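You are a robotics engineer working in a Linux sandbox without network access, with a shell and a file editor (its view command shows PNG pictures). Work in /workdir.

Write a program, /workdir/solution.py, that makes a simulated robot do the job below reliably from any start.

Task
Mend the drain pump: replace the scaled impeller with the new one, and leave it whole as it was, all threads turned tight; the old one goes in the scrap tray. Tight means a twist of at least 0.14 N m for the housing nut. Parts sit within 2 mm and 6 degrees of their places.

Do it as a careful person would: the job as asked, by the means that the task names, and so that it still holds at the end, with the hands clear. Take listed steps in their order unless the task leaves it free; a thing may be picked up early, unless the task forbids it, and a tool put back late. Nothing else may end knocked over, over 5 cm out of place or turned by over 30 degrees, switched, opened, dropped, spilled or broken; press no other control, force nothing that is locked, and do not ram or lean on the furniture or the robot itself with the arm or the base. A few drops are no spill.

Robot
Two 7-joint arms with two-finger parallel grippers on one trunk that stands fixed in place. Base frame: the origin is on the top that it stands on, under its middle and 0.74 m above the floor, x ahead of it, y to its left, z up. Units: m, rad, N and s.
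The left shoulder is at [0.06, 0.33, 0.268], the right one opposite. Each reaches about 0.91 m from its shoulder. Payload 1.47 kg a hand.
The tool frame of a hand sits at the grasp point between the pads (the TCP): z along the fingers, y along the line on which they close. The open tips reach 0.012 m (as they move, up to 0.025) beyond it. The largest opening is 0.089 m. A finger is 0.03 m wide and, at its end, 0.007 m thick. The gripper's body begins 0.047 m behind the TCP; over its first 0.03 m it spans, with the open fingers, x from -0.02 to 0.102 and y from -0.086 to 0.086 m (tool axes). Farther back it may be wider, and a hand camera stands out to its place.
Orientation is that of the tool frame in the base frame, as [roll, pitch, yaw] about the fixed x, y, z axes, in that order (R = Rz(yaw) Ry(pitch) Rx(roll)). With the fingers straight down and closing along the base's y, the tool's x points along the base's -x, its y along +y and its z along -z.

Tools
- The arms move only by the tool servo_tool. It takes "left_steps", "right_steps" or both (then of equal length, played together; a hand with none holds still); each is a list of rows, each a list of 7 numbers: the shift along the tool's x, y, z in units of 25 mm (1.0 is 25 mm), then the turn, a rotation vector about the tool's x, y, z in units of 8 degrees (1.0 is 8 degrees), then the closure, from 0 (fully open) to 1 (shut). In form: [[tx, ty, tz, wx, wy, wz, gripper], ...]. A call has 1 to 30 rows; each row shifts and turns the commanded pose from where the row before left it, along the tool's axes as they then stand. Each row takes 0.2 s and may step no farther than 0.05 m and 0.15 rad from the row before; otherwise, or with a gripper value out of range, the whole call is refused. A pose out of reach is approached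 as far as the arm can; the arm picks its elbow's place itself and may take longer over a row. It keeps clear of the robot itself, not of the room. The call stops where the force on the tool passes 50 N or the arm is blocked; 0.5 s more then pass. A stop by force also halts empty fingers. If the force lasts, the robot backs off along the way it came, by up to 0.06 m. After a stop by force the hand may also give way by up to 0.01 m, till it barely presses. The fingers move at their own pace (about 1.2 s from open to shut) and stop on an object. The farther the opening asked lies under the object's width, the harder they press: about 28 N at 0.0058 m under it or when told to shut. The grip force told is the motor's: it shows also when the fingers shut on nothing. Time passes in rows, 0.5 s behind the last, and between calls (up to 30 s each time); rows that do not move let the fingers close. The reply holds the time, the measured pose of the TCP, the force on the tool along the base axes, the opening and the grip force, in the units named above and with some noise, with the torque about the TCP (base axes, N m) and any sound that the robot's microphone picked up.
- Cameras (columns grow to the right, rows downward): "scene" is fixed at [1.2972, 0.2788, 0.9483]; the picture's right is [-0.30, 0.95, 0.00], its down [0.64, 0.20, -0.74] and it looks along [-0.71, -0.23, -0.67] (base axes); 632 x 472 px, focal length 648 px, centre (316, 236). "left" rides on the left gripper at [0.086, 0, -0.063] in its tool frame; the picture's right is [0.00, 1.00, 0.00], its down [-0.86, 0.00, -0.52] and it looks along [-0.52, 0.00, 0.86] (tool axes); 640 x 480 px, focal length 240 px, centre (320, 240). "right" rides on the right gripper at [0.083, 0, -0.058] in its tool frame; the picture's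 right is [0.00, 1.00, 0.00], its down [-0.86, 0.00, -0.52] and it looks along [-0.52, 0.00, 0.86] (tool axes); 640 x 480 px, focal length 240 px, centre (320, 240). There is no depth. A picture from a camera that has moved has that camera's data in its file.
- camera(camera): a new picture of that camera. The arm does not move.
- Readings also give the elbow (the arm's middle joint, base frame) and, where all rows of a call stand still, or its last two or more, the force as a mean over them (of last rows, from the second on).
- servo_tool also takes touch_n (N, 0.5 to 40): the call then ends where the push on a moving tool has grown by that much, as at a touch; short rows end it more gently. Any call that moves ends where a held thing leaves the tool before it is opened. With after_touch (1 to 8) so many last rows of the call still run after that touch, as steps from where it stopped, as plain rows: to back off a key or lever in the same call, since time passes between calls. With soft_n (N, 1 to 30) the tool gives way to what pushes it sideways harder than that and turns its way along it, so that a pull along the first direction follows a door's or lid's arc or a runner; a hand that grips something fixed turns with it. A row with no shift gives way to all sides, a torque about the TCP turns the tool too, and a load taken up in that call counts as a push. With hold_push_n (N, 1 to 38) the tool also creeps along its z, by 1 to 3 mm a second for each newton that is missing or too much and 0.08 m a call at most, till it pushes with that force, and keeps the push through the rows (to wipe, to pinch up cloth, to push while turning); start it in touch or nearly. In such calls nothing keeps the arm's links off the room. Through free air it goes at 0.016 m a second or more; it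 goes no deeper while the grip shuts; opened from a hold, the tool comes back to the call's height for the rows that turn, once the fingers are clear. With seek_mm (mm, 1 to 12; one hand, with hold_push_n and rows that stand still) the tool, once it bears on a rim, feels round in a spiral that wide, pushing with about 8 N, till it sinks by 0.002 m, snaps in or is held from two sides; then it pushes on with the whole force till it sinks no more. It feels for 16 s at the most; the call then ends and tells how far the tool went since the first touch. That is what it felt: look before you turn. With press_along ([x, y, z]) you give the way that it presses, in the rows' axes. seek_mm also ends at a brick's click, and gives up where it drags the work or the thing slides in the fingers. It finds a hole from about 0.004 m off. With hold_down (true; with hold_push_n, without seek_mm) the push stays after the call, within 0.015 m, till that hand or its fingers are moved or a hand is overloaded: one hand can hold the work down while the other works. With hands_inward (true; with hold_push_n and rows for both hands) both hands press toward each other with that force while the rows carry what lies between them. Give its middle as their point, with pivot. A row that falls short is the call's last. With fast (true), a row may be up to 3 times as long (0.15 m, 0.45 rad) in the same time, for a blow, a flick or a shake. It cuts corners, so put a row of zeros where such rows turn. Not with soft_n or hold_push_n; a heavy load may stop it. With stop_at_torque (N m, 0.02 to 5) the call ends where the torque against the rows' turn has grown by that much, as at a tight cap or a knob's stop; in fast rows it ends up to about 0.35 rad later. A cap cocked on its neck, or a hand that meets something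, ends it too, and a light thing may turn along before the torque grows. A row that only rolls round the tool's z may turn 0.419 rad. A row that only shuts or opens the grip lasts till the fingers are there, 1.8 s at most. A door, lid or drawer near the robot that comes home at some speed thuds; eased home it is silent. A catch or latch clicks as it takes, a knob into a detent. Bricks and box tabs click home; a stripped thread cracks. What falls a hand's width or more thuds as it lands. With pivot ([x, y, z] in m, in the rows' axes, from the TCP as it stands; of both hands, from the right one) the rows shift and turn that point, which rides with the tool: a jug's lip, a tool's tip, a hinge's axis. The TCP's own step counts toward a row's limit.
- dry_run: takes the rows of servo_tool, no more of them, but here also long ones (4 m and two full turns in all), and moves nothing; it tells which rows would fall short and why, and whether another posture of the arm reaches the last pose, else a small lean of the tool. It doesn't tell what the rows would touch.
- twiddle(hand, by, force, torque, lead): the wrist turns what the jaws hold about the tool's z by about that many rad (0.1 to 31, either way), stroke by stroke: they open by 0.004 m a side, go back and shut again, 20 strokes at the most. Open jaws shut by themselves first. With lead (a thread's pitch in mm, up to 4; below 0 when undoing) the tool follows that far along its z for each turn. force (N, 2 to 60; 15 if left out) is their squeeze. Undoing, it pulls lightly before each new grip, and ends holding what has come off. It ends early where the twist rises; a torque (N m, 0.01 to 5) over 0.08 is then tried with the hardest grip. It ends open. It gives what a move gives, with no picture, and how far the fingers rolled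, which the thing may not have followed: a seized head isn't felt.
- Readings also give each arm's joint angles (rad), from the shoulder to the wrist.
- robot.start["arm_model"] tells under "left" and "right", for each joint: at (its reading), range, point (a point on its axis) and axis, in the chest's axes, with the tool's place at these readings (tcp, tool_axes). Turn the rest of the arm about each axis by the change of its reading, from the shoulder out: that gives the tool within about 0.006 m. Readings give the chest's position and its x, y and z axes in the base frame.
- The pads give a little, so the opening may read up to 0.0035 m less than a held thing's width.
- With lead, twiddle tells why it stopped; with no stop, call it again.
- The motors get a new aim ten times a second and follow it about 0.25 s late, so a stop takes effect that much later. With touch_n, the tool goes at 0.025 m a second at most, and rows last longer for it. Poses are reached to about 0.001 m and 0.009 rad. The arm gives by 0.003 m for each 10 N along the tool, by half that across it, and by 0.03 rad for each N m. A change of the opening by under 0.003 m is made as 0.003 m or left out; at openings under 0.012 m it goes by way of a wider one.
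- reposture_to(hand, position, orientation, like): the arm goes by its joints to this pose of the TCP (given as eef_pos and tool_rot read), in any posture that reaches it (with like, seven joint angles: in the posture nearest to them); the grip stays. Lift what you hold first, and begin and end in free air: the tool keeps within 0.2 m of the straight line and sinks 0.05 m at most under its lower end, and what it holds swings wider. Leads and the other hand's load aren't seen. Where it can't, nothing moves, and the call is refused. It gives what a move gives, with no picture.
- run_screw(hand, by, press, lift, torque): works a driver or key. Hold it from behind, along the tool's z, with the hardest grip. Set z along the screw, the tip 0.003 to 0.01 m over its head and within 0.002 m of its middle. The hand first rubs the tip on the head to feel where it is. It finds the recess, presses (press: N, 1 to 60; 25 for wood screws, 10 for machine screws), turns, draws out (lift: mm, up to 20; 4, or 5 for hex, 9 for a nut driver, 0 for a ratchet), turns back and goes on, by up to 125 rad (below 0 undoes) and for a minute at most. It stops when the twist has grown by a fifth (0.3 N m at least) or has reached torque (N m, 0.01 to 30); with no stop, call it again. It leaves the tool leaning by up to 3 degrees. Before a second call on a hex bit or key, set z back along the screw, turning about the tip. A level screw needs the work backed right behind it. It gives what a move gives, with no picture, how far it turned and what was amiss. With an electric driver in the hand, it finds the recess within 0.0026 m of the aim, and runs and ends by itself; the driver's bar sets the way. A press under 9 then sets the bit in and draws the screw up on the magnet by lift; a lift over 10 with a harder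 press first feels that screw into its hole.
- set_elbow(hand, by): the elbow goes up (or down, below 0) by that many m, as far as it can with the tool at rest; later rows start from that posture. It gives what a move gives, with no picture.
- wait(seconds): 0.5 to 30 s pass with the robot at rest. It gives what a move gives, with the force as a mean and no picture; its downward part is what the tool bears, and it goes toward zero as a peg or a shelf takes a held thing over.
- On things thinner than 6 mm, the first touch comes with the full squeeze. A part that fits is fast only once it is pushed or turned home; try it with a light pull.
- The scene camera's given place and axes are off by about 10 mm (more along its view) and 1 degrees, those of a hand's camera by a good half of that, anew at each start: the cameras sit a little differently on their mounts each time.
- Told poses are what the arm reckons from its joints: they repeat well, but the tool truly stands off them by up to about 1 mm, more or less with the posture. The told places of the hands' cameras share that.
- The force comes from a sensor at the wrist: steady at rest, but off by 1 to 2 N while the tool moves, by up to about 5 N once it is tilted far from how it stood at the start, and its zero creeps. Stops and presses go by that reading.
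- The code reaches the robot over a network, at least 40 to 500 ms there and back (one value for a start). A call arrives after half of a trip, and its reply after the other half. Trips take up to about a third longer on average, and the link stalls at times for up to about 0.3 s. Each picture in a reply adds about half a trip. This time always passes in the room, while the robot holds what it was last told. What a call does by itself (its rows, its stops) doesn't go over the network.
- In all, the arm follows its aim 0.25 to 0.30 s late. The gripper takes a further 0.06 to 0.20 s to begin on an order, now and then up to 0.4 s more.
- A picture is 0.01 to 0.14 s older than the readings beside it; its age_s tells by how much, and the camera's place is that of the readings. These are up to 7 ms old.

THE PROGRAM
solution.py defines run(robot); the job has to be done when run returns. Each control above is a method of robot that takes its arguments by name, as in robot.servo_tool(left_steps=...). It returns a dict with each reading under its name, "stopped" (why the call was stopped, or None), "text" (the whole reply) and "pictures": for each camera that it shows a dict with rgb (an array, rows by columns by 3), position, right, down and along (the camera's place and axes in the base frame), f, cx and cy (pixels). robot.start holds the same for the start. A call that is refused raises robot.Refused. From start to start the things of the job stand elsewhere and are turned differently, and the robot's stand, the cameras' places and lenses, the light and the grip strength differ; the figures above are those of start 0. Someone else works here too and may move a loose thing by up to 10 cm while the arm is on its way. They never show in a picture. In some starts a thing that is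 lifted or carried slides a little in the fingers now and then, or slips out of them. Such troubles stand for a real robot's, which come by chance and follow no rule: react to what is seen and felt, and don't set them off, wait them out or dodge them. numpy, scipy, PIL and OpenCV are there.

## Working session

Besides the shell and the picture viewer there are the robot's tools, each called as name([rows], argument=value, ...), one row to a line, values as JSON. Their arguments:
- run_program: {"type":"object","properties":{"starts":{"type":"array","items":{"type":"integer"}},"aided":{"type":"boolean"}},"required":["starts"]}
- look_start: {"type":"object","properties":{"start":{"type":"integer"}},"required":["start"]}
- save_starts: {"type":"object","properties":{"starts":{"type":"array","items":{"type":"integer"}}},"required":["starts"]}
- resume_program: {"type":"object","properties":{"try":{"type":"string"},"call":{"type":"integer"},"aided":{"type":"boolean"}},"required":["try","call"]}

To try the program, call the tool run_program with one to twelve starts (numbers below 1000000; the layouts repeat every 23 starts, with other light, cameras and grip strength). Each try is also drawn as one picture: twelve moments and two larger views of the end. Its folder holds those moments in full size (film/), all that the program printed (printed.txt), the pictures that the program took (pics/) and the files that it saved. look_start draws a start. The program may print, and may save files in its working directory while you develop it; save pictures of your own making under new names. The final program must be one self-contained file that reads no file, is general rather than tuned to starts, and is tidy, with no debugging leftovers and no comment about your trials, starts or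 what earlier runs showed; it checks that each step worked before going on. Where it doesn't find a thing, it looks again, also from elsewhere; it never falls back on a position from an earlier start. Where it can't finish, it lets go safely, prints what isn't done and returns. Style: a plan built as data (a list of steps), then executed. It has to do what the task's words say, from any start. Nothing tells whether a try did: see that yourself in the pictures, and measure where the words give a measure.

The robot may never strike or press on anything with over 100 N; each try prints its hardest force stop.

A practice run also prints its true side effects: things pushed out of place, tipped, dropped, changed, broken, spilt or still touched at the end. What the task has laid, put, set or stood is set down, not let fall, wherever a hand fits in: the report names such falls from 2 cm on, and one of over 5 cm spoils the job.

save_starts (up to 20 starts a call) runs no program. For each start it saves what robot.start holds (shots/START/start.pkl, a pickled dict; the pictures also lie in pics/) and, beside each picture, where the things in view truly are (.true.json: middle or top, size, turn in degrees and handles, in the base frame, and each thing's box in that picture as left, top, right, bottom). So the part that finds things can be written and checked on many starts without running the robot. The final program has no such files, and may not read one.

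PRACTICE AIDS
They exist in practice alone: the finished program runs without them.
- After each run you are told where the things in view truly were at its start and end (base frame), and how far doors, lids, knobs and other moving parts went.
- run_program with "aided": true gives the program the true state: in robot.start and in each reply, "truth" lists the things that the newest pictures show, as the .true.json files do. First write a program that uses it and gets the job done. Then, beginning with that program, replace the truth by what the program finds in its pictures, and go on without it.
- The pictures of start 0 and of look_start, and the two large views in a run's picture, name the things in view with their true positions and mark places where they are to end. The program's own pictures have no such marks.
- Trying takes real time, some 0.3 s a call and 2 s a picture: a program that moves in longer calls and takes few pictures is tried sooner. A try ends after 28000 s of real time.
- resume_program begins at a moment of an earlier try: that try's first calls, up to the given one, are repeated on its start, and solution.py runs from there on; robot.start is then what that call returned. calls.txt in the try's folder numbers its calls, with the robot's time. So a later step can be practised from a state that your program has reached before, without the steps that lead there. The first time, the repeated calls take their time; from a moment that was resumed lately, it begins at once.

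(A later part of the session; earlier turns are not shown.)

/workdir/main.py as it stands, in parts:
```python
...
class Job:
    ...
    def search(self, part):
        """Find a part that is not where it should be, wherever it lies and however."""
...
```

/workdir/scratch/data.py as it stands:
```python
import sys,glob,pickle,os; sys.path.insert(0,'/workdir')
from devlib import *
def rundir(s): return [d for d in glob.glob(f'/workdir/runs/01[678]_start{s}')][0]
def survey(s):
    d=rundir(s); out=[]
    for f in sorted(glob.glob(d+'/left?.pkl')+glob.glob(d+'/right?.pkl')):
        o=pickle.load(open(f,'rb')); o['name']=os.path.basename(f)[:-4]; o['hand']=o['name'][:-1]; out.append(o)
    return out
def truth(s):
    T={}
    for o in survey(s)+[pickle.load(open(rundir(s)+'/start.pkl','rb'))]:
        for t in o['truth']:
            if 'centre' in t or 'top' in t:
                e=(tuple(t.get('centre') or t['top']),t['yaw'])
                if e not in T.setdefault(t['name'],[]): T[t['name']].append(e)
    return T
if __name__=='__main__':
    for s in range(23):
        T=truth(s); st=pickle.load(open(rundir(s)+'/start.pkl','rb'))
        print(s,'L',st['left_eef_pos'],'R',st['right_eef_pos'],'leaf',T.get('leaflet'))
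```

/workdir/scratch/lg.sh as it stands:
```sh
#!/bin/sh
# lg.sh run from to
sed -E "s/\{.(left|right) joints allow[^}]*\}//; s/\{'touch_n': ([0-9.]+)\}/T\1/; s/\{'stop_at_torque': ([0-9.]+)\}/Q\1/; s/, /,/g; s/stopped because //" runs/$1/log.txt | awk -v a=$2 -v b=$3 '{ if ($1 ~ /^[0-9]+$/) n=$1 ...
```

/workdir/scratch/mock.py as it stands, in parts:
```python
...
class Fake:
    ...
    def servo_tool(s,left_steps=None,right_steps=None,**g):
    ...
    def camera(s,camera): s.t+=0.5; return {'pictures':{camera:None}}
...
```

```bash
cd /workdir; sh scratch/lg.sh 024_start131 214 257 250 | grep -v camera | grep -v 'repos' ; cat runs/024_start118/printed.txt | cut -c1-200
```

```text
  MATCH 0.88 0.011 [ 0.1938 -0.0243  0.012 ]
##   ~found second nut fallen lean 79 true 90 at [24,123,10] err [-0.6,0.4,-1.1]
215 t454 l servo 1r dz0.0 roll0.00 g0.62  p [0.2055,0.0189,0.1222] q [1.11,-0.26,0.03,2.65,0.01,0.75,-0.7] F [0.2,-0.1,0.7] Tz -0.01 w 0.0336 0.1   
217 t457 l servo 2r dz15.8 roll0.00 g0.62  p [0.1942,-0.021,0.0836] q [2.02,-0.2,-0.91,2.73,0.1,0.37,-0.96] F [0.3,-0.2,0.8] Tz -0.03 w 0.0336 0.0   
218 t460 l servo 3r dz55.0 roll0.00 g0.62 T6 p [0.1891,-0.0342,0.0307] q [2.26,0.2,-0.99,2.62,1.03,0.38,-1.64] F [0.1,-0.1,0.9] Tz -0.03 w 0.0336 0.1   
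219 t461 l servo 1r dz0.0 roll0.00 g1.00  p [0.1887,-0.0338,0.0307] q [2.26,0.2,-0.99,2.62,1.03,0.38,-1.64] F [0.2,-0.1,1.0] Tz -0.03 w 0.0213 28.0   
220 t463 l servo 3r dz-35.0 roll-0.00 g1.00 T20 p [0.1922,-0.0255,0.064] q [2.26,-0.11,-1.11,2.72,0.3,0.31,-1.11] F [0.3,-0.1,0.4] Tz -0.03 w 0.0213 27.7   HELD [-0.2,0.1,-0.9] tilt 90
  SKIM False
221 t465 l servo 3r dz-34.4 roll0.00 g1.00  p [0.1925,-0.0256,0.1001] q [2.0,-0.26,-0.89,2.71,-0.01,0.43,-0.86] F [0.3,-0.4,0.4] Tz -0.03 w 0.0213 28.2   HELD [-0.2,0.4,-0.8] tilt 90
224 t470 l servo 3r dz20.3 roll-0.00 g1.00  p [0.3366,-0.0944,0.046] q [0.58,0.99,0.06,1.37,0.77,1.7,-2.54] F [-0.8,-0.9,0.0] Tz -0.1 w 0.0213 28.0   HELD [0.0,-0.4,-0.4] tilt 37
225 t474 l servo 22r dz22.7 roll-0.00 g1.00 T3.5 p [0.3189,-0.0992,0.0373] q [0.6,0.97,0.07,1.44,0.78,1.65,-2.55] F [-0.8,-1.0,0.9] Tz -0.12 w 0.0213 28.0 !row 17: the force on the tool changed by as much as was asked  HELD [0.8,-0.5,-0.4] tilt 37
226 t476 l servo 1r dz0.0 roll0.00 g0.62  p [0.3189,-0.0992,0.0373] q [0.6,0.97,0.07,1.44,0.78,1.65,-2.55] F [-0.9,-0.9,0.4] Tz -0.1 w 0.0336 0.2   
227 t477 l servo 3r dz-55.0 roll0.00 g0.62  p [0.3687,-0.0861,0.0576] q [0.53,1.04,0.07,1.24,0.74,1.78,-2.5] F [-0.8,-0.9,0.4] Tz -0.11 w 0.0336 0.1   
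228 t478 l servo 3r dz-15.8 roll0.00 g0.62  p [0.368,-0.0859,0.1003] q [0.52,0.96,0.09,1.27,0.74,1.82,-2.46] F [-0.7,-0.9,0.6] Tz -0.1 w 0.0336 0.1   
  MATCH 0.77 0.011 [ 0.2979 -0.1066  0.012 ]
##   ~found second nut fallen lean 79 true 78 at [132,41,10] err [0.6,-0.8,-0.1]
237 t495 l servo 1r dz0.0 roll0.00 g0.62  p [0.266,-0.138,0.1621] q [1.19,0.2,-0.04,1.99,0.01,0.95,1.93] F [0.2,-0.1,0.8] Tz -0.02 w 0.0336 0.1   
239 t498 l servo 3r dz56.5 roll0.00 g0.62  p [0.2937,-0.1058,0.0835] q [1.63,0.32,-0.55,2.14,0.15,0.71,1.19] F [0.1,0.0,1.1] Tz -0.01 w 0.0336 0.1   
240 t501 l servo 3r dz55.0 roll0.00 g0.62 T6 p [0.2975,-0.1048,0.0285] q [1.56,0.45,-0.47,2.16,0.24,0.58,1.12] F [0.2,0.0,1.0] Tz -0.01 w 0.0336 0.0   
241 t502 l servo 1r dz0.0 roll0.00 g1.00  p [0.2978,-0.1052,0.0288] q [1.59,0.46,-0.5,2.15,0.26,0.58,1.1] F [0.6,-0.3,1.2] Tz -0.02 w 0.0213 27.8   
242 t505 l servo 3r dz-35.0 roll0.00 g1.00 T20 p [0.2948,-0.1061,0.0637] q [1.63,0.37,-0.54,2.15,0.2,0.66,1.15] F [0.1,0.1,0.5] Tz -0.02 w 0.0213 28.4   HELD [-0.4,-0.5,-0.2] tilt 78
  SKIM False
243 t507 l servo 3r dz-36.5 roll0.00 g1.00  p [0.2952,-0.1063,0.1008] q [1.65,0.29,-0.57,2.13,0.13,0.75,1.2] F [0.3,0.1,0.3] Tz -0.01 w 0.0213 28.2   HELD [0.1,-0.6,0.9] tilt 78
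245 t510 l servo 3r dz42.3 roll0.00 g1.00  p [0.3183,-0.0905,0.0494] q [0.96,0.3,-0.03,2.32,1.29,0.47,1.08] F [0.4,-1.1,0.8] Tz -0.07 w 0.0213 28.3   HELD [0.5,-0.3,-0.2] tilt 41
246 t514 l servo 21r dz26.0 roll-0.00 g1.00 T3.5 p [0.3155,-0.1013,0.0331] q [0.97,0.36,-0.0,2.28,1.35,0.44,1.04] F [0.3,-0.9,1.4] Tz -0.05 w 0.0213 27.7 !row 16: the force on the tool changed by as much as was asked  HELD [0.6,-0.4,0.5] tilt 41
247 t515 l servo 1r dz0.0 roll0.00 g0.62  p [0.3154,-0.1013,0.033] q [0.97,0.36,-0.0,2.28,1.35,0.44,1.04] F [0.2,-1.1,1.3] Tz -0.05 w 0.0333 0.0   
248 t516 l servo 3r dz-55.0 roll0.00 g0.62  p [0.3236,-0.0716,0.0789] q [0.94,0.18,-0.05,2.38,1.17,0.51,1.17] F [0.4,-1.0,1.2] Tz -0.07 w 0.0333 0.0   
249 t517 l servo 2r dz-17.4 roll0.00 g0.62  p [0.3236,-0.0723,0.0999] q [0.95,0.13,-0.06,2.39,1.09,0.53,1.25] F [0.6,-1.2,0.9] Tz -0.1 w 0.0333 0.1   
  MATCH 0.83 0.011 [ 0.3159 -0.1203  0.012 ]
##   ~found second nut fallen lean 79 true 78 at [147,28,10] err [0.2,0.6,-0.1]
[98 t216 lay the first nut aside]   ~DROP first nut [-52, 0, 207]
[99 t221 lay the first nut aside]   the first nut slipped out of the fingers
[109 t240 lay the first nut aside]   ~found first nut fallen lean 1 true 0 at [-50, 0, 87] err [0.1, -1.0, 1.3]
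[128 t283 lay the first nut aside]   ~found first nut table lean 0 true 0 at [138, 58, 15] err [-0.5, -1.0, -0.5]
[335 t687 lay the third nut aside]   ~DROP third nut [73, -143, 60]
[336 t693 lay the third nut aside]   the third nut slipped out of the fingers
[346 t714 lay the third nut aside]   ~found third nut fallen lean 79 true 79 at [57, -166, 10] err [-0.4, -0.6, -0.1]
[367 t757 lay the third nut aside]   ~found third nut fallen lean 79 true 90 at [125, -286, 10] err [-0.4, -1.4, -1.1]
[390 t807 lay the third nut aside]   ~found third nut fallen lean 79 true 78 at [123, -289, 10] err [-0.0, -1.1, -0.1]
[399 t822 lay the third nut aside]   ~DROP third nut [217, -375, 102]
[400 t826 lay the third nut aside]   the third nut slipped out of the fingers
[412 t852 lay the third nut aside]   ~found third nut fallen lean 79 true 79 at [69, -372, 10] err [-0.2, -0.5, -0.1]
[433 t894 lay the third nut aside]   ~found third nut fallen lean 79 true 90 at [123, -275, 10] err [-0.4, -1.6, -1.1]
[455 t941 lay the third nut aside]   ~found third nut table lean 0 true 0 at [141, -281, 14] err [-1.1, -0.9, -0.5]
[546 t1119 set the new impeller on the shaft]   ~DROP new impeller [40, -4, 84]
[547 t1125 set the new impeller on the shaft]   the new impeller slipped out of the fingers
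[557 t1144 set the new impeller on the shaft]   ~found new impeller fallen lean 1 true 0 at [54, -10, 75] err [-0.5, -0.3, 2.1]
[575 t1182 set the new impeller on the shaft]   ~found new impeller table lean 0 true 0 at [138, -15, 13] err [-0.1, -0.9, 0.0]
[884 t1837 take the hands away] The pump is mended.
end t 1836.6 calls 884 cpu 56
```

```bash
cd /workdir; cat runs/024_start123/printed.txt | cut -c1-200 | head -30; cat scratch/mock.py
```

```text
[95 t194 lay the first nut aside]   the first nut has not stayed where it was set
[105 t213 lay the first nut aside]   ~found first nut table lean 0 true 0 at [139, 139, 14] err [-1.9, -0.1, -0.5]
[111 t224 lay the first nut aside]   the first nut is not between the fingers
[126 t248 lay the first nut aside]   ~found first nut fallen lean 79 true 78 at [130, 228, 10] err [-0.8, 1.7, -0.1]
[138 t276 lay the first nut aside]   the first nut slipped out of the fingers
[150 t294 lay the first nut aside]   ~found first nut fallen lean 79 true 79 at [174, 183, 10] err [-3.5, -0.3, -0.1]
[156 t306 lay the first nut aside]   the first nut slipped out of the fingers
[168 t321 lay the first nut aside]   ~found first nut fallen lean 180 true None at [210, 184, 15] err None
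[191 t367 lay the first nut aside]   ~found first nut fallen lean 79 true 78 at [137, 146, 10] err [-0.9, -0.5, -0.1]
[216 t418 lay the first nut aside]   ~found first nut table lean 0 true 0 at [139, 140, 14] err [-1.9, -0.1, -0.5]
[264 t526 lay the second nut aside]   ~DROP second nut [175, -329, 120]
[265 t530 lay the second nut aside]   the second nut slipped out of the fingers
[275 t549 lay the second nut aside]   ~found second nut fallen lean 79 true 78 at [172, -289, 10] err [-1.6, -1.0, -0.1]
[282 t564 lay the second nut aside]   the second nut slipped out of the fingers
[292 t583 lay the second nut aside]   ~found second nut fallen lean 79 true 78 at [182, -277, 10] err [-1.5, -0.1, -0.1]
[313 t628 lay the second nut aside]   ~found second nut table lean 0 true 0 at [174, -329, 14] err [-1.5, 0.5, -0.5]
[388 t778 lay the third nut aside]   ~DROP third nut [-16, 51, 93]
[389 t782 lay the third nut aside]   the third nut slipped out of the fingers
[395 t793 lay the third nut aside]   ~not at [0.083 0.249 0.012] true (array([0.08 , 0.253, 0.01 ]), 78)
[403 t809 lay the third nut aside]   ~not at [-0.068  0.159  0.012] true (array([0.08 , 0.253, 0.01 ]), 78)
[408 t817 lay the third nut aside]   ~not at [0.096 0.258 0.028] true (array([0.08 , 0.253, 0.01 ]), 78)
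[412 t827 lay the third nut aside]   ~not at [-0.068  0.071  0.028] true (array([0.08 , 0.253, 0.01 ]), 78)
[425 t854 lay the third nut aside]   ~not at [-0.066  0.472  0.028] true (array([0.08 , 0.253, 0.01 ]), 78)
[435 t874 lay the third nut aside]   ~not at [0.078 0.249 0.012] true (array([0.08 , 0.253, 0.01 ]), 78)
[443 t892 lay the third nut aside]   ~not at [-0.066  0.161  0.012] true (array([0.08 , 0.253, 0.01 ]), 78)
[449 t902 lay the third nut aside]   ~not at [0.094 0.256 0.028] true (array([0.08 , 0.253, 0.01 ]), 78)
[453 t911 lay the third nut aside]   ~not at [-0.068  0.071  0.028] true (array([0.08 , 0.253, 0.01 ]), 78)
[471 t948 lay the third nut aside]   ~not at [ 0.486 -0.066  0.012] true (array([ 0.305, -0.185,  0.015]), 0)
[490 t984 lay the third nut aside]   ~not at [-0.061 -0.08   0.028] true (array([0.08 , 0.253, 0.01 ]), 78)
[499 t1000 lay the third nut aside]   ~not at [0.603 0.51  0.028] true (array([0.27 , 0.284, 0.015]), 0)
"""kinematic mock: checks the planning on all layouts"""
import types,sys,time,pickle,copy; sys.path.insert(0,'/workdir'); sys.path.insert(0,'/workdir/scratch')
import main; from main import *
import data
np.set_printoptions(precision=3,suppress=True,linewidth=200)
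class Fake:
    class Refused(Exception): pass
    def __init__(s,st):
        s.start=pickle.load(open(data.rundir(st)+'/start.pkl','rb')); s.r={k:v for k,v in s.start.items() if k not in('pictures',)}
        s.neck=0; s.t=0; s.mingap=(1,''); s.log=[]; s.calls=0
    def bind(s,job): s.job=job; s.arms={a.name:a for a in job.arms}
    def setq(s,h,q):
        a=s.arms[h]; _,_,p,ax=a.forward(q[None]); s.r=dict(s.r)
        s.r[h+'_joint angles']=q.tolist(); s.r[h+'_eef_pos']=p[0].tolist(); s.r[h+'_tool_rot']=Rotation.from_matrix(ax[0]).as_euler('xyz').tolist()
        if s.job.room.leaflet is not None:
            c,r=a.balls(q[None],a.opening); g=(leaflet_gap(c,s.job.room.leaflet)-r).min()
            if g<s.mingap[0]: s.mingap=(g,h,q)
    def reposture_to(s,hand,position,orientation,like):
        s.calls+=1; s.t+=3; s.setq(hand,np.array(like)); s.r['stopped']=None; return s.r
    def servo_tool(s,left_steps=None,right_steps=None,**g):
        h='left' if left_steps else 'right'; rows=left_steps or right_steps; a=s.arms[h]; s.calls+=1
        q=np.array(s.r[h+'_joint angles']); _,_,p,ax=a.forward(q[None]); p,ax=p[0],ax[0]
        assert len(rows)<=30
        s.t+=0.9
        for r in rows:
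            d=np.array(r[:3])*0.025; w=np.radians(np.array(r[3:6])*8); s.t+=max(0.2,np.linalg.norm(d)/0.025 if 'touch_n' in g else 0)
            assert np.linalg.norm(d)<=0.05 and (np.linalg.norm(w)<=0.15 or (np.abs(r[:5]).max()==0 and abs(w[2])<=0.419)),r
            assert 0<=r[6]<=1
            p=p+ax@d; ax=ax@Rotation.from_rotvec(w).as_matrix()
            if np.abs(r[:6]).max()>0:
                q0=q; q,ok=a.inverse(p[None],ax[None],q[None]); q=q[0]
                if not ok[0] and (abs(q[6])>3.05 or np.linalg.norm(a.forward(q[None])[2][0]-p)>0.002) or abs(q[6]-q0[6])>1: print('   !! row not reached',h,q,p)
                s.setq(h,q)
        s.r=dict(s.r); w=(1-rows[-1][6])*WIDEST
        if w<0.001: w=s.neck
        s.r[h+'_gripper_width']=w; s.r['stopped']=None
        if 'stop_at_torque' in g and s.nut.turned<4.5: s.r['stopped']='torque'
        s.r[h+'_torque']=[0,0,0.2 if w==s.neck else 0]
        return s.r
    def camera(s,camera): s.t+=0.5; return {'pictures':{camera:None}}
def runmock(st,verbose=False):
    f=Fake(st); job=Job(f); f.bind(job); T=data.truth(st)
    views=[View(o['pic'],np.zeros(6)) for o in data.survey(st)]
    Arm.look=lambda self: (f.camera(self.name),types.SimpleNamespace(yaw=yaw_of(self.axes)))[1]
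    rv=Job.read_views
    def read(self): self.views=views; return rv(self)
    job.read_views=lambda: read(job)
    (c,yaw),=T['pump housing'][:1]; yaw=np.radians(yaw-90); mid=at_height(c,0)-0.006*heading(yaw)
    main.calibrate=lambda *a:(np.zeros(6),mid,yaw)
    job.locate=lambda *a:True; job.sighting=lambda *a:types.SimpleNamespace(match=lambda *a:1)
    main.locate_tray=lambda v,a:(at_height(T['scrap tray'][0][0],0),np.radians(T['scrap tray'][0][1]))
    main.locate_scaled=lambda v,a:(1,0)
    def lower(arm,point,*a): arm.move(point); return 0
    job.lower=lower
    out=[]
    pk=Job.pick; sd=Job.let_go; sk=Job.carry
    def pick(arm,part,grips): grip=grips[0]; f.neck=part.kind.neck; out.append(f"{arm.name[0]}^{part.name[:3]}"+(f"t{np.degrees(tilt_of(grip.axes)):.0f}" if abs(tilt_of(grip.axes))>.05 else '')+(f"s{grip.joints[2]:.1f}" if grip.joints[2] else '')); pk(job,arm,part,grips)
    def setd(arm,foot,grips,place): grip=grips[0]; out.append(f"{arm.name[0]}v{place[:2]}{foot[:2].round(2)}"+(f"t{np.degrees(tilt_of(grip.axes)):.0f}" if abs(tilt_of(grip.axes))>.05 else '')); sd(job,arm,foot,grips,place)
    def setd(arm,place,level): out.append(f"{arm.name[0]}v{place[:2]}{arm.point[:2].round(2) if place!='pump' else ''}"+(f"t{np.degrees(tilt_of(arm.axes)):.0f}" if abs(tilt_of(arm.axes))>.05 else '')); sd(job,arm,place,level)
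    def carry(arm,goals,back):
        ok=job.use(arm).skim(goals[0],back); out.append('~' if ok else '/'); return (goals[0] if ok else arm.travel(goals,back)).point
    job.pick=pick; job.let_go=setd; job.carry=carry
    t0=time.time(); ok=True
    for title,step,*names in PLAN:
        parts=[job.parts[n] for n in names]
        if parts: f.neck=parts[0].kind.neck; f.nut=parts[0]
        if verbose: print(title,round(f.t),round(time.time()-t0,1))
        if not job.attempt(step,*parts): print('FAILED',title); ok=False; break
    spans=[round(job.turning_place(job.parts[n])[1],1) for n in NUTS] if ok else 0
    print(st,job.worker and job.worker.name,[round(float(job.room.clearance(a.pivots[1],[])),2) for a in job.arms],'spans',spans,len(job.parts['housing'].grip_yaws),'t',round(f.t),'calls',f.calls,'cpu',round(time.time()-t0),'leafgap',round(f.mingap[0],3),' '.join(out))
if __name__=='__main__':
    for st in sys.argv[1:]:
        try: runmock(int(st),len(sys.argv)==2)
        except Exception as e:
            if len(sys.argv)==2: raise
            print(st,'EXC',repr(e))
```

```bash
cd /workdir; sh scratch/lg.sh 024_start123 86 157 250 | grep -v 'camera' | grep -v repos
```

```text
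86 t178 r servo 15r dz-0.8 roll-4.80 g1.00  p [0.1801,0.145,0.1115] q [1.01,0.23,0.32,2.13,-0.1,0.79,-2.33] F [0.7,-0.1,-0.2] Tz 0.01 w 0.022 28.0   
87 t180 r servo 8r dz-5.0 roll0.00 g1.00 T4 p [0.1793,0.1449,0.1161] q [1.01,0.22,0.32,2.13,-0.1,0.81,-2.33] F [0.6,-0.5,-0.6] Tz 0.01 w 0.022 28.1   
88 t181 r servo 2r dz-17.0 roll0.00 g1.00 T20 p [0.1792,0.145,0.1332] q [1.01,0.19,0.33,2.11,-0.08,0.85,-2.34] F [0.3,-0.3,-0.9] Tz 0.01 w 0.022 27.8   HELD [-0.4,-0.5,0.6] tilt 1
## lay the first nut aside
89 t186 r servo 19r dz57.3 roll0.58 g1.00  p [0.2674,0.284,0.0754] q [1.12,0.78,0.18,1.37,-0.15,1.01,-1.82] F [0.2,-0.4,-1.1] Tz 0.02 w 0.022 27.8   HELD [-0.4,0.0,-0.2] tilt 0
91 t188 r servo 2r dz15.9 roll0.00 g1.00  p [0.2678,0.284,0.06] q [1.2,0.79,0.07,1.38,-0.06,0.97,-1.87] F [-0.1,-0.3,-0.6] Tz 0.01 w 0.022 27.7   HELD [-1.0,0.0,0.4] tilt 0
  SKIM True
92 t192 r servo 20r dz27.2 roll-0.00 g1.00 T3.5 p [0.268,0.2842,0.0404] q [1.19,0.83,0.07,1.38,-0.06,0.94,-1.87] F [0.2,-0.4,0.1] Tz 0.01 w 0.022 28.2 !row 16: the force on the tool changed by as much as was asked  HELD [-0.8,-0.2,-0.2] tilt 0
93 t193 r servo 1r dz0.0 roll0.00 g0.62  p [0.268,0.2842,0.0403] q [1.19,0.83,0.07,1.38,-0.06,0.94,-1.87] F [0.1,-0.1,-0.5] Tz 0.02 w 0.0335 0.1   
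94 t194 r servo 3r dz-55.0 roll0.00 g0.62  p [0.2679,0.2836,0.0952] q [1.18,0.75,0.09,1.35,-0.07,1.04,-1.86] F [-0.1,-0.8,0.0] Tz 0.01 w 0.0335 0.0   
  MATCH 0.00 0.011 [0.2681 0.2842 0.0145]
##   the first nut has not stayed where it was set
96 t195 r servo 1r dz0.0 roll0.00 g0.49  p [0.2679,0.2836,0.0953] q [1.18,0.75,0.09,1.35,-0.07,1.04,-1.86] F [-0.1,-0.8,-0.1] Tz 0.01 w 0.0457 0.0   
97 t198 r servo 3r dz-55.0 roll0.00 g0.49 T15 p [0.2679,0.2838,0.1506] q [1.18,0.69,0.1,1.28,-0.07,1.17,-1.86] F [0.0,-0.5,-0.4] Tz 0.01 w 0.0457 0.0   
  MATCH 0.90 0.011 [0.2681 0.2842 0.028 ]
  LOC first nut fallen 0.006 err ([-1.9,-0.1,-0.5],'') off [1.9,0.1,0.5] tilt 0 
##   ~found first nut table lean 0 true 0 at [139,139,14] err [-1.9,-0.1,-0.5]
106 t216 r servo 1r dz0.0 roll0.00 g0.63  p [0.236,0.3159,0.138] q [1.32,0.8,-0.02,1.14,0.01,1.2,2.08] F [0.5,-0.1,-0.1] Tz 0.01 w 0.0328 0.1   
  LOC first nut lost 0.015 err ([-1.8,-0.1,-0.5],'') off [1.9,0.1,0.5] tilt 0 
109 t219 r servo 2r dz0.0 roll0.00 g0.63  p [0.267,0.2835,0.1011] q [1.23,0.74,0.02,1.35,-0.02,1.05,0.47] F [0.2,-0.2,-0.1] Tz 0.03 w 0.0328 0.0   
110 t222 r servo 3r dz55.0 roll0.00 g0.63 T6 p [0.2668,0.2838,0.0452] q [1.23,0.82,0.03,1.39,-0.03,0.94,0.47] F [0.1,-0.7,-0.1] Tz 0.02 w 0.0328 0.1   
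111 t224 r servo 1r dz0.0 roll0.00 g1.00  p [0.2669,0.2838,0.0453] q [1.23,0.82,0.03,1.39,-0.03,0.94,0.47] F [0.1,-0.7,-0.1] Tz 0.02 w 0.0 22.4   
##   the first nut is not between the fingers
112 t225 r servo 1r dz0.0 roll0.00 g0.86  p [0.2669,0.2838,0.0452] q [1.23,0.82,0.03,1.39,-0.03,0.94,0.47] F [0.0,-0.8,-0.1] Tz 0.03 w 0.0119 0.0   
113 t228 r servo 3r dz-55.0 roll0.00 g0.86 T15 p [0.2672,0.2839,0.1007] q [1.22,0.74,0.03,1.35,-0.03,1.05,0.47] F [0.1,-0.6,-0.2] Tz 0.01 w 0.0119 0.1   
  MATCH 0.84 0.011 [0.2582 0.3717 0.012 ]
##   ~found first nut fallen lean 79 true 78 at [130,228,10] err [-0.8,1.7,-0.1]
129 t256 r servo 1r dz0.0 roll0.00 g0.62  p [0.3542,-0.7834,0.3699] q [1.83,-0.26,-2.75,1.33,-0.1,1.57,0.02] F [-0.4,-0.7,0.0] Tz 0.01 w 0.0338 0.1   
133 t264 r servo 3r dz35.5 roll0.00 g0.62  p [0.2769,0.3193,0.0694] q [1.15,0.7,0.03,1.7,1.4,0.49,-1.94] F [-0.6,-0.2,0.0] Tz -0.06 w 0.0338 0.2   
134 t267 r servo 3r dz55.0 roll0.00 g0.62 T6 p [0.2631,0.357,0.0307] q [1.18,0.86,0.05,1.53,1.4,0.45,-1.92] F [-0.9,-0.3,0.1] Tz -0.08 w 0.0338 0.0   
135 t268 r servo 1r dz0.0 roll0.00 g1.00  p [0.2632,0.357,0.0308] q [1.18,0.86,0.05,1.53,1.4,0.45,-1.92] F [-0.9,-0.3,0.2] Tz -0.08 w 0.0212 28.1   
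136 t271 r servo 3r dz-35.0 roll0.00 g1.00 T20 p [0.2718,0.3332,0.0547] q [1.15,0.76,0.05,1.64,1.39,0.47,-1.94] F [-0.5,-0.1,0.0] Tz -0.06 w 0.0212 27.8   HELD [-1.4,0.9,-1.7] tilt 78
  SKIM False
137 t272 r servo 3r dz-31.3 roll-0.00 g1.00  p [0.272,0.3334,0.1003] q [1.17,0.66,0.03,1.68,1.3,0.5,-1.82] F [-1.0,-0.3,-0.6] Tz -0.11 w 0.0212 28.1   HELD [-1.9,0.6,-1.4] tilt 78
##   the first nut slipped out of the fingers
139 t277 r servo 1r dz0.0 roll0.00 g0.86  p [0.2769,0.2953,0.1013] q [1.45,0.81,-0.32,1.26,0.24,1.09,0.85] F [0.1,0.0,-0.2] Tz 0.01 w 0.0119 0.1   
140 t280 r servo 3r dz-55.0 roll0.00 g0.86 T15 p [0.2756,0.2952,0.1567] q [1.45,0.76,-0.32,1.2,0.21,1.21,0.87] F [0.2,-0.4,-0.2] Tz 0.01 w 0.0119 0.0   
147 t291 r servo 3r dz-38.0 roll0.00 g0.86  p [0.2597,0.3175,0.1604] q [1.51,0.87,-0.44,1.02,0.35,1.32,0.86] F [-0.3,-0.5,-0.2] Tz 0.01 w 0.0119 0.0   
149 t294 r servo 3r dz38.0 roll-0.00 g0.86  p [0.2829,0.2898,0.1225] q [0.92,0.81,0.48,1.24,-0.38,1.17,0.37] F [0.2,-0.4,0.0] Tz 0.02 w 0.0119 0.0   
  MATCH 0.79 0.011 [0.3029 0.3289 0.012 ]
##   ~found first nut fallen lean 79 true 79 at [174,183,10] err [-3.5,-0.3,-0.1]
151 t296 r servo 1r dz0.0 roll0.00 g0.62  p [0.2828,0.2898,0.1224] q [0.92,0.81,0.48,1.24,-0.38,1.17,0.37] F [-0.1,-0.4,0.1] Tz 0.01 w 0.0338 0.0   
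153 t299 r servo 2r dz15.8 roll0.00 g0.62  p [0.3008,0.3273,0.0842] q [1.27,0.84,0.01,1.28,-0.28,0.88,1.08] F [0.4,-0.4,0.3] Tz 0.02 w 0.0338 0.0   
154 t302 r servo 3r dz55.0 roll0.00 g0.62 T6 p [0.3141,0.3319,0.0311] q [1.25,0.96,0.0,1.23,-0.28,0.81,1.07] F [0.2,-0.6,0.2] Tz 0.03 w 0.0338 0.1   
155 t303 r servo 1r dz0.0 roll0.00 g1.00  p [0.314,0.3319,0.031] q [1.25,0.96,0.0,1.23,-0.28,0.81,1.07] F [0.1,-0.5,0.2] Tz 0.03 w 0.0212 28.0   
156 t306 r servo 3r dz-35.0 roll0.00 g1.00 T20 p [0.3054,0.3281,0.0651] q [1.26,0.87,0.0,1.27,-0.28,0.85,1.08] F [0.1,-0.5,0.3] Tz 0.03 w 0.0 13.4 !row 3: the held thing left the tool  
##   the first nut slipped out of the fingers
157 t307 r servo 1r dz0.0 roll0.00 g0.86  p [0.3054,0.3281,0.065] q [1.26,0.87,0.0,1.27,-0.28,0.85,1.08] F [0.1,-0.5,0.4] Tz 0.03 w 0.0119 0.0   
```

```bash
cd /workdir; sed -n 106,113p runs/024_start123/calls.txt | cut -c1-250; sed -n 122,128p runs/024_start131/calls.txt | cut -c1-250
cat > solution.py <<'EOF'
import numpy as np
def show(tag,o):
    t=[(x['name'],x.get('centre'),x.get('tilt'),x.get('yaw')) for x in o.get('truth') or [] if 'nut' in x['name']]
    print(tag,o['time_s'],t)
def run(robot):
    o=robot.start
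    h='left' if o['left_eef_pos'][2]<o['right_eef_pos'][2] else 'right'
    print(h,o[h+'_eef_pos'],o[h+'_tool_rot'],o[h+'_gripper_width']); show('start',o)
    show('cam',robot.camera(camera=h)); show('scene',robot.camera(camera='scene'))
    o=robot.servo_tool(**{h+'_steps':[[0,0,0,0,0,0,1.0]]}); print(o[h+'_gripper_width'],o['stopped']); show('shut',o)
    show('cam',robot.camera(camera=h)); show('scene',robot.camera(camera='scene'))
EOF
```

```text
106 215.7 s servo_tool
107 218.3 s reposture_to
108 218.3 s camera
109 219.4 s servo_tool
110 222.4 s servo_tool
111 223.7 s servo_tool
112 224.7 s servo_tool
113 227.7 s servo_tool
122 256.3 s reposture_to
123 256.4 s camera
124 257.4 s servo_tool
125 260.5 s servo_tool
126 261.9 s servo_tool
127 262.9 s servo_tool
128 265.9 s servo_tool
```

resume_program(try="024_start123", call=110, aided=true)

```text
start 123: the program crashed; ended at 222 s after 1 calls; force stops 0; side effects: none; picture: runs/025_start123/film.png
truly, at the start (base frame, m): new impeller middle [0.013, 0.495, 0.013], turned -70.0 degrees; pump housing middle [0.124, 0.145, 0.085], turned -90.0 degrees; housing nut middle [0.181, 0.145, 0.08], turned -90.0 degrees; housing nut middle [0.106, 0.19, 0.08], turned -90.0 degrees; housing nut middle [0.106, 0.1, 0.08], turned -90.0 degrees; leaflet middle [0.489, 0.16, 0.133], turned -84.0 degrees; scrap tray middle [0.202, -0.112, 0.013], turned -85.0 degrees
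truly, at the end (base frame, m): new impeller middle [0.013, 0.495, 0.013], turned -70.0 degrees; pump housing middle [0.124, 0.145, 0.085], turned -90.0 degrees; housing nut middle [0.259, 0.371, 0.01], turned -124.0 degrees; housing nut middle [0.106, 0.19, 0.08], turned -90.0 degrees; housing nut middle [0.106, 0.1, 0.08], turned -90.0 degrees; leaflet middle [0.489, 0.16, 0.133], turned -84.0 degrees
right [0.2669, 0.2837, 0.0452] [3.14, -0.002, 0.787] 0.0328
start 222.4 [('housing nut', [0.259, 0.371, 0.01], 78, -124.0), ('housing nut', [0.106, 0.19, 0.08], 0, -90.0), ('housing nut', [0.106, 0.1, 0.08], 0, -90.0)]
Traceback (most recent call last):
  File "solution.py", line 9, in run
    show('cam',robot.camera(camera=h)); show('scene',robot.camera(camera='scene'))
    ~~~~^^^^^^^^^^^^^^^^^^^^^^^^^^^^^^
  File "solution.py", line 4, in show
    print(tag,o['time_s'],t)
              ~^^^^^^^^^^
KeyError: 'time_s'
```

```bash
cd /workdir; ls runs | tr '\n' ' '; echo; for d in runs/*; do if [ -f $d/log.txt ]; then n=$(grep -c 'HELD' $d/log.txt); s=$(grep -E '^## .*(slipped|~DROP)' $d/log.txt | sed -E 's/## +//; s/ slipped out of the fingers//; s/\[.*//; s/the //' | tr '\n' ';'); echo "$(basename $d) $n $s"; fi; done | cut -c1-250
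```

```text
003_start0 004_start0 005_start0 006_start0 007_start0 008_start0 009_start0 010_start0 011_start0 012_start0 013_start12 014_start12 015_start0 016_start0 016_start2 016_start7 016_start8 017_start1 017_start10 017_start11 017_start12 017_start13 017_start14 017_start15 017_start3 017_start4 017_start5 017_start6 017_start9 018_start16 018_start17 018_start18 018_start19 018_start20 018_start21 018_start22 020_start0 020_start16 020_start3 020_start8 021_start16 022_start1 022_start10 022_start13 022_start15 022_start16 022_start22 022_start3 022_start4 023_start0 023_start12 023_start14 023_start16 023_start17 023_start18 023_start20 023_start6 024_start115 024_start116 024_start118 024_start119 024_start123 024_start131 025_start123 
020_start0 88 
020_start16 14 third nut;
020_start3 0 
020_start8 107 
022_start1 0 
022_start10 53 
022_start13 52 housing;
022_start15 58 scaled impeller;
022_start16 57 
022_start22 38 third nut;
022_start3 63 third nut;
022_start4 61 
023_start0 11 
023_start12 22 
023_start14 18 
023_start16 13 third nut;
023_start17 17 
023_start18 23 
023_start20 22 
023_start6 19 
024_start115 60 ~DROP housing ;housing;~DROP scaled impeller ;scaled impeller;
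024_start116 69 ~DROP second nut ;second nut;~DROP new impeller ;new impeller;~DROP housing ;housing;~DROP housing ;housing;
024_start118 98 ~DROP first nut ;first nut;~DROP third nut ;third nut;~DROP third nut ;third nut;~DROP new impeller ;new impeller;
024_start119 41 ~DROP second nut ;second nut;~DROP housing ;housing;~DROP scaled impeller ;scaled impeller;~DROP scaled impeller ;scaled impeller;
024_start123 41 first nut;first nut;~DROP second nut ;second nut;second nut;~DROP third nut ;third nut;
024_start131 96 ~DROP first nut ;first nut;~DROP second nut ;second nut;~DROP second nut ;second nut;second nut;~DROP housing ;housing;
```

```bash
cd /workdir; cat > scratch/slides.py <<'EOF'
import re,glob,numpy as np,sys
for f in sorted(glob.glob('/workdir/runs/0*/log.txt')):
    if f.split('/')[-2][:3]<sys.argv[1]: continue
    last=None; out=[]; title=''
    for l in open(f):
        if l.startswith('## ') and not l.startswith('##  '): title=l[3:].strip()
        m=re.search(r'HELD \[([^\]]*)\]',l)
        if not l[0].isdigit() or 'camera' in l: continue
        if m:
            v=np.array(eval(m.group(1)))
            if last is not None and np.linalg.norm(v-last)>1.9: out.append(f"{l.split()[0]}:{re.sub('the | aside| on.*|lay |set |screw |lift | off.*|put | in.*','',title)}{(v-last).round(0).astype(int).tolist()}".replace(' ',''))
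            last=v
        else: last=None
    print(f.split('/')[-2],' '.join(out)[:400])
EOF
python3 scratch/slides.py 017
```

```text
020_start0 
020_start16 184:thirdnut[65,-11,249]
020_start3 
020_start8 
022_start1 
022_start10 329:thirdnut[-1,0,-2]
022_start13 260:housing[17,2,112] 278:scaledimpeller[-3,-1,0] 279:scaledimpeller[-2,1,-1] 309:housing[-2,0,0]
022_start15 251:scaledimpeller[-1,0,55] 268:scaledimpeller[2,0,0]
022_start16 181:scaledimpeller[6,0,-1] 194:newimpeller[-1,1,2] 219:housing[0,0,-2] 221:housing[-2,0,1] 339:thirdnut[-2,0,-3]
022_start22 153:thirdnut[-49,47,54] 207:housing[-1,0,-2]
022_start3 277:thirdnut[2,1,-1] 278:thirdnut[-3,-1,0] 315:scaledimpeller[1,0,4] 630:thirdnut[2,-1,0]
022_start4 206:scaledimpeller[3,-1,-1] 273:firstnut[-2,0,0] 319:secondnut[2,-1,-1]
023_start0 97:dropfirstnut[-12,0,-5] 144:dropsecondnut[-2,1,0] 183:dropthirdnut[-13,0,-6]
023_start12 98:dropfirstnut[-11,0,-6] 193:dropthirdnut[-11,0,-6] 269:dropold[-9,0,-5]
023_start14 92:dropfirstnut[-11,0,-5] 181:dropthirdnut[-11,0,-5]
023_start16 97:dropfirstnut[-12,0,-6]
023_start17 91:dropfirstnut[-10,0,-4] 186:dropthirdnut[-10,0,-5]
023_start18 97:dropfirstnut[-12,0,-6] 190:dropthirdnut[-14,0,-5] 259:dropnew[-10,0,-5] 281:dropold[-9,0,-5]
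023_start20 95:dropfirstnut[-11,-1,-5] 287:dropold[0,1,3]
023_start6 97:dropfirstnut[-11,0,-6] 198:dropthirdnut[-12,0,-6] 269:dropnew[-11,1,-5]
024_start115 185:housing[-73,-16,95] 235:scaledimpeller[17,-1,95] 274:scaledimpeller[1,-2,0]
024_start116 203:secondnut[-75,-17,27] 346:newimpeller[-1,-7,36] 380:housing[0,8,74] 399:housing[7,0,104]
024_start118 99:firstnut[-1,0,134] 336:thirdnut[23,-13,65] 400:thirdnut[106,59,106] 547:newimpeller[12,9,24]
024_start119 127:secondnut[-21,-66,-8] 248:housing[0,1,32] 300:scaledimpeller[2,-7,96] 341:scaledimpeller[-3,-39,79]
024_start123 138:firstnut[38,-24,68] 176:firstnut[1,2,0] 200:firstnut[0,-2,0] 265:secondnut[12,39,124] 282:secondnut[34,3,60] 389:thirdnut[33,-57,98]
024_start131 87:firstnut[-30,58,-12] 204:secondnut[-84,34,27] 285:secondnut[45,27,71] 378:housing[-48,-5,60] 395:housing[-2,0,-4] 396:housing[0,0,5]
```

```bash
cd /workdir; cat > solution.py <<'EOF'
import numpy as np
from scipy.spatial.transform import Rotation
def run(robot):
    o=robot.start
    h='left' if o['left_eef_pos'][2]<o['right_eef_pos'][2] else 'right'
    def show(tag,o):
        p=np.array(o[h+'_eef_pos']); R=Rotation.from_euler('xyz',o[h+'_tool_rot']).as_matrix()
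        t=[x for x in o.get('truth') or [] if 'nut' in x['name']]
        t=min(t,key=lambda x:np.linalg.norm(x['centre']-p))
        print(tag,o['time_s'],o[h+'_gripper_width'],o[h+'_finger_force'],((np.array(t['centre'])-p)@R*1e3).round(1),t['tilt'],t['yaw'],o.get('stopped'))
    print(h,o[h+'_eef_pos'],o[h+'_tool_rot']); show('start',o); robot.camera(camera=h)
    for i in range(10):
        show('lift',robot.servo_tool(**{h+'_steps':[[0,0,-0.14,0,0,0,1.0]]}))
    for i in range(3): show('wait',robot.wait(seconds=2))
    robot.camera(camera=h)
EOF
```

```text
(no output)
```

resume_program(try="024_start123", call=155, aided=true)

```text
start 123: the program ran to its end; ended at 320 s after 15 calls; force stops 0; side effects: none; picture: runs/026_start123/film.png
truly, at the start (base frame, m): new impeller middle [0.013, 0.495, 0.013], turned -70.0 degrees; pump housing middle [0.124, 0.145, 0.085], turned -90.0 degrees; housing nut middle [0.181, 0.145, 0.08], turned -90.0 degrees; housing nut middle [0.106, 0.19, 0.08], turned -90.0 degrees; housing nut middle [0.106, 0.1, 0.08], turned -90.0 degrees; leaflet middle [0.489, 0.16, 0.133], turned -84.0 degrees; scrap tray middle [0.202, -0.112, 0.013], turned -85.0 degrees
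truly, at the end (base frame, m): new impeller middle [0.013, 0.495, 0.013], turned -70.0 degrees; pump housing middle [0.124, 0.145, 0.085], turned -90.0 degrees; housing nut middle [0.282, 0.267, 0.01], turned -176.0 degrees; housing nut middle [0.106, 0.19, 0.08], turned -90.0 degrees; housing nut middle [0.106, 0.1, 0.08], turned -90.0 degrees; leaflet middle [0.489, 0.16, 0.133], turned -84.0 degrees
right [0.3142, 0.3316, 0.031] [-3.14, -0.26, 0.361]
start 304.5 0.0 22.4 [-56.6  49.1   6.6] 79 -176.0 None
lift 305.4 0.0 23.0 [-56.1  49.9   9.7] 79 -176.0 None
lift 306.2 0.0 22.9 [-56.2  50.   13.5] 79 -176.0 None
lift 306.9 0.0 23.0 [-56.1  49.2  17. ] 79 -176.0 None
lift 307.7 0.0 22.9 [-56.2  50.2  20.7] 79 -176.0 None
lift 308.5 0.0 22.8 [-56.1  49.1  23.7] 79 -176.0 None
lift 309.3 0.0 22.5 [-56.4  49.9  27.8] 79 -176.0 None
lift 310.1 0.0 22.8 [-56.6  49.3  30.7] 79 -176.0 None
lift 310.8 0.0 22.2 [-56.1  49.6  34.1] 79 -176.0 None
lift 311.8 0.0 22.9 [-56.1  48.9  37.5] 79 -176.0 None
lift 312.5 0.0 22.5 [-56.   49.3  40.8] 79 -176.0 None
wait 315.1 0.0 22.0 [-56.2  49.5  41.6] 79 -176.0 None
wait 317.7 0.0 22.6 [-56.2  49.5  41.6] 79 -176.0 None
wait 320.2 0.0 22.6 [-56.2  49.5  41.6] 79 -176.0 None
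```

```bash
cd /workdir; sh scratch/lg.sh 024_start123 138 138 300; cat > solution.py <<'EOF'
import numpy as np
from scipy.spatial.transform import Rotation
def run(robot):
    o=robot.start
    h='left' if o['left_eef_pos'][2]<o['right_eef_pos'][2] else 'right'
    def show(tag,o):
        p=np.array(o[h+'_eef_pos']); R=Rotation.from_euler('xyz',o[h+'_tool_rot']).as_matrix()
        t=[x for x in o.get('truth') or [] if 'nut' in x['name']]
        t=min(t,key=lambda x:np.linalg.norm(x['centre']-p))
        print(tag,o['time_s'],o[h+'_gripper_width'],o[h+'_finger_force'],((np.array(t['centre'])-p)@R*1e3).round(1),t['tilt'],t['yaw'],o.get('stopped'))
    print(h,o[h+'_eef_pos'],o[h+'_tool_rot']); show('start',o); robot.camera(camera=h)
    for i in range(3): show('wait',robot.wait(seconds=3))
    for i in range(6):
        show('roll',robot.servo_tool(**{h+'_steps':[[0,0,0,0,0,(-1)**i,1.0]]*4}))
    for i in range(6):
        show('shift',robot.servo_tool(**{h+'_steps':[[0,(-1)**i,0,0,0,0,1.0]]*2}))
    robot.camera(camera=h)
EOF
```

```text
138 t276 r repos like[1.15,0.53,-0.06,1.81,0.89,0.66,1.47]  p [0.2781,0.2952,0.1023] q [1.46,0.81,-0.32,1.27,0.23,1.09,0.86] F [2.1,-1.3,-0.5] Tz 0.03 w 0.0 23.0 stopped: the held thing left the tool  HELD [36.2,-23.8,66.8] tilt 78
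##   the first nut slipped out of the fingers
```

resume_program(try="024_start123", call=137, aided=true)

```text
start 123: the program crashed; ended at 291 s after 10 calls; force stops 0; side effects: none; picture: runs/027_start123/film.png
truly, at the start (base frame, m): new impeller middle [0.013, 0.495, 0.013], turned -70.0 degrees; pump housing middle [0.124, 0.145, 0.085], turned -90.0 degrees; housing nut middle [0.181, 0.145, 0.08], turned -90.0 degrees; housing nut middle [0.106, 0.19, 0.08], turned -90.0 degrees; housing nut middle [0.106, 0.1, 0.08], turned -90.0 degrees; leaflet middle [0.489, 0.16, 0.133], turned -84.0 degrees; scrap tray middle [0.202, -0.112, 0.013], turned -85.0 degrees
truly, at the end (base frame, m): 
right [0.272, 0.3333, 0.1003] [3.14, -0.803, 1.904]
start 272.3 0.0212 28.5 [-5.4  0.7 25.1] 78 -124.0 None
wait 275.9 0.0212 27.4 [-5.3  0.7 25. ] 78 -124.0 None
wait 279.5 0.0212 27.6 [-5.3  0.6 25.1] 78 -124.0 None
wait 283.1 0.0212 27.9 [-5.3  0.6 25.1] 78 -124.0 None
roll 284.4 0.0212 27.9 [-4.8  0.7 25.2] 75 -160.0 None
roll 286.0 0.0212 27.8 [-4.6  0.4 25.6] 78 -125.0 None
roll 287.3 0.0212 27.8 [-4.8  0.6 25.4] 75 -160.0 None
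roll 288.7 0.0212 28.1 [-5.1  0.2 25.2] 78 -124.0 None
roll 290.1 0.0176 0.6 [-72.8  13.1  46.6] 167 89.0 None
Traceback (most recent call last):
  File "solution.py", line 14, in run
    show('roll',robot.servo_tool(**{h+'_steps':[[0,0,0,0,0,(-1)**i,1.0]]*4}))
    ~~~~^^^^^^^^^^^^^^^^^^^^^^^^^^^^^^^^^^^^^^^^^^^^^^^^^^^^^^^^^^^^^^^^^^^^^
  File "solution.py", line 9, in show
    t=min(t,key=lambda x:np.linalg.norm(x['centre']-p))
ValueError: min() iterable argument is empty
```

```bash
cd /workdir; cat > solution.py <<'EOF'
import numpy as np
from scipy.spatial.transform import Rotation
def run(robot):
    o=robot.start
    h='left' if o['left_eef_pos'][2]<o['right_eef_pos'][2] else 'right'
    def show(tag,o):
        p=np.array(o[h+'_eef_pos']); R=Rotation.from_euler('xyz',o[h+'_tool_rot']).as_matrix()
        t=[x for x in o.get('truth') or [] if 'nut' in x['name']]
        t=min(t,key=lambda x:np.linalg.norm(x['centre']-p))
        print(tag,o['time_s'],o[h+'_gripper_width'],o[h+'_finger_force'],((np.array(t['centre'])-p)@R*1e3).round(1),t['tilt'],t['yaw'],o.get('stopped'))
        return o[h+'_gripper_width']>0.019
    show('start',o); robot.camera(camera=h)
    for i in range(14):
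        if not show('shift',robot.servo_tool(**{h+'_steps':[[0,0.4*(-1)**i,0,0,0,0,1.0]]*4})): return
EOF
```

```text
(no output)
```

resume_program(try="024_start123", call=137, aided=true)

```text
start 123: the program ran to its end; ended at 292 s after 15 calls; force stops 0; side effects: dp nut0 is still touched; picture: runs/028_start123/film.png
truly, at the start (base frame, m): new impeller middle [0.013, 0.495, 0.013], turned -70.0 degrees; pump housing middle [0.124, 0.145, 0.085], turned -90.0 degrees; housing nut middle [0.181, 0.145, 0.08], turned -90.0 degrees; housing nut middle [0.106, 0.19, 0.08], turned -90.0 degrees; housing nut middle [0.106, 0.1, 0.08], turned -90.0 degrees; leaflet middle [0.489, 0.16, 0.133], turned -84.0 degrees; scrap tray middle [0.202, -0.112, 0.013], turned -85.0 degrees
truly, at the end (base frame, m): new impeller middle [0.013, 0.495, 0.013], turned -70.0 degrees; pump housing middle [0.124, 0.145, 0.085], turned -90.0 degrees; housing nut middle [0.267, 0.347, 0.079], turned -124.0 degrees; housing nut middle [0.106, 0.19, 0.08], turned -90.0 degrees; housing nut middle [0.106, 0.1, 0.08], turned -90.0 degrees; leaflet middle [0.489, 0.16, 0.133], turned -84.0 degrees
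start 272.3 0.0212 28.5 [-5.4  0.7 25.1] 78 -124.0 None
shift 273.8 0.0212 27.9 [-4.5  0.6 25.6] 78 -124.0 None
shift 275.1 0.0212 27.8 [-5.2  0.8 24.8] 78 -124.0 None
shift 276.5 0.0212 27.9 [-5.2  1.1 25.5] 78 -124.0 None
shift 277.9 0.0212 28.1 [-5.4  0.7 25.3] 78 -124.0 None
shift 279.3 0.0212 28.0 [-5.3  0.9 25.2] 78 -124.0 None
shift 280.7 0.0212 27.7 [-4.7  0.2 25.5] 78 -124.0 None
shift 282.0 0.0212 28.0 [-5.6  0.6 25. ] 78 -124.0 None
shift 283.4 0.0212 27.4 [-4.6  0.7 25.1] 78 -124.0 None
shift 284.8 0.0212 28.1 [-4.6  1.  25.5] 78 -124.0 None
shift 286.2 0.0212 27.7 [-4.8  0.7 25.4] 78 -124.0 None
shift 287.6 0.0212 27.7 [-4.8  1.1 25.3] 78 -124.0 None
shift 288.9 0.0212 28.1 [-4.6  0.8 25.3] 78 -124.0 None
shift 290.3 0.0212 28.3 [-5.2  0.5 25.1] 78 -124.0 None
shift 291.7 0.0212 27.5 [-5.2  0.5 25. ] 78 -124.0 None
```

```bash
cd /workdir; sed -i 's/\[\[0,0.4\*(-1)\*\*i,0,0,0,0,1.0\]\]\*4/[[0,0,0,0,0,(-1)**i,1.0]]*4/; s/range(14)/range(20)/' solution.py; tail -3 solution.py
```

```text
    show('start',o); robot.camera(camera=h)
    for i in range(20):
        if not show('shift',robot.servo_tool(**{h+'_steps':[[0,0,0,0,0,(-1)**i,1.0]]*4})): return
```

resume_program(try="024_start123", call=137, aided=true)

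```text
start 123: the program ran to its end; ended at 300 s after 21 calls; force stops 0; side effects: dp nut0 is still touched; picture: runs/029_start123/film.png
truly, at the start (base frame, m): new impeller middle [0.013, 0.495, 0.013], turned -70.0 degrees; pump housing middle [0.124, 0.145, 0.085], turned -90.0 degrees; housing nut middle [0.181, 0.145, 0.08], turned -90.0 degrees; housing nut middle [0.106, 0.19, 0.08], turned -90.0 degrees; housing nut middle [0.106, 0.1, 0.08], turned -90.0 degrees; leaflet middle [0.489, 0.16, 0.133], turned -84.0 degrees; scrap tray middle [0.202, -0.112, 0.013], turned -85.0 degrees
truly, at the end (base frame, m): new impeller middle [0.013, 0.495, 0.013], turned -70.0 degrees; pump housing middle [0.124, 0.145, 0.085], turned -90.0 degrees; housing nut middle [0.268, 0.347, 0.079], turned -124.0 degrees; housing nut middle [0.106, 0.19, 0.08], turned -90.0 degrees; housing nut middle [0.106, 0.1, 0.08], turned -90.0 degrees; leaflet middle [0.489, 0.16, 0.133], turned -84.0 degrees
start 272.3 0.0212 28.5 [-5.4  0.7 25.1] 78 -124.0 None
shift 273.8 0.0212 27.9 [-4.7  0.5 24.8] 75 -160.0 None
shift 275.2 0.0212 27.6 [-4.6  0.5 25.2] 78 -125.0 None
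shift 276.6 0.0212 28.2 [-4.8  1.  25.5] 75 -160.0 None
shift 278.0 0.0212 28.1 [-5.5  0.3 25.3] 78 -124.0 None
shift 279.4 0.0212 28.0 [-4.7  0.4 25.2] 75 -160.0 None
shift 280.8 0.0212 27.7 [-5.   0.7 24.8] 78 -124.0 None
shift 282.1 0.0212 27.8 [-4.2  0.3 25.3] 75 -160.0 None
shift 283.5 0.0212 27.5 [-5.   1.  24.9] 78 -124.0 None
shift 284.9 0.0212 28.2 [-4.2  1.1 25.1] 75 -160.0 None
shift 286.3 0.0212 28.4 [-4.8  0.9 25.4] 78 -124.0 None
shift 287.8 0.0212 28.2 [-3.8  1.1 25.1] 75 -160.0 None
shift 289.1 0.0212 28.0 [-4.8  1.1 25.8] 78 -125.0 None
shift 290.5 0.0212 27.8 [-4.4  0.8 25.7] 75 -160.0 None
shift 291.9 0.0212 27.9 [-5.5  0.9 25.4] 78 -124.0 None
shift 293.3 0.0212 27.5 [-5.1  0.8 25.4] 75 -160.0 None
shift 294.6 0.0212 28.4 [-5.6  0.7 25.1] 78 -124.0 None
shift 296.0 0.0212 27.3 [-5.   0.5 25.1] 75 -159.0 None
shift 297.4 0.0212 28.3 [-5.2  0.2 25.3] 78 -125.0 None
shift 298.9 0.0212 27.6 [-4.7  1.1 25.6] 75 -160.0 None
shift 300.2 0.0212 27.3 [-5.3  0.8 24.9] 78 -124.0 None
```

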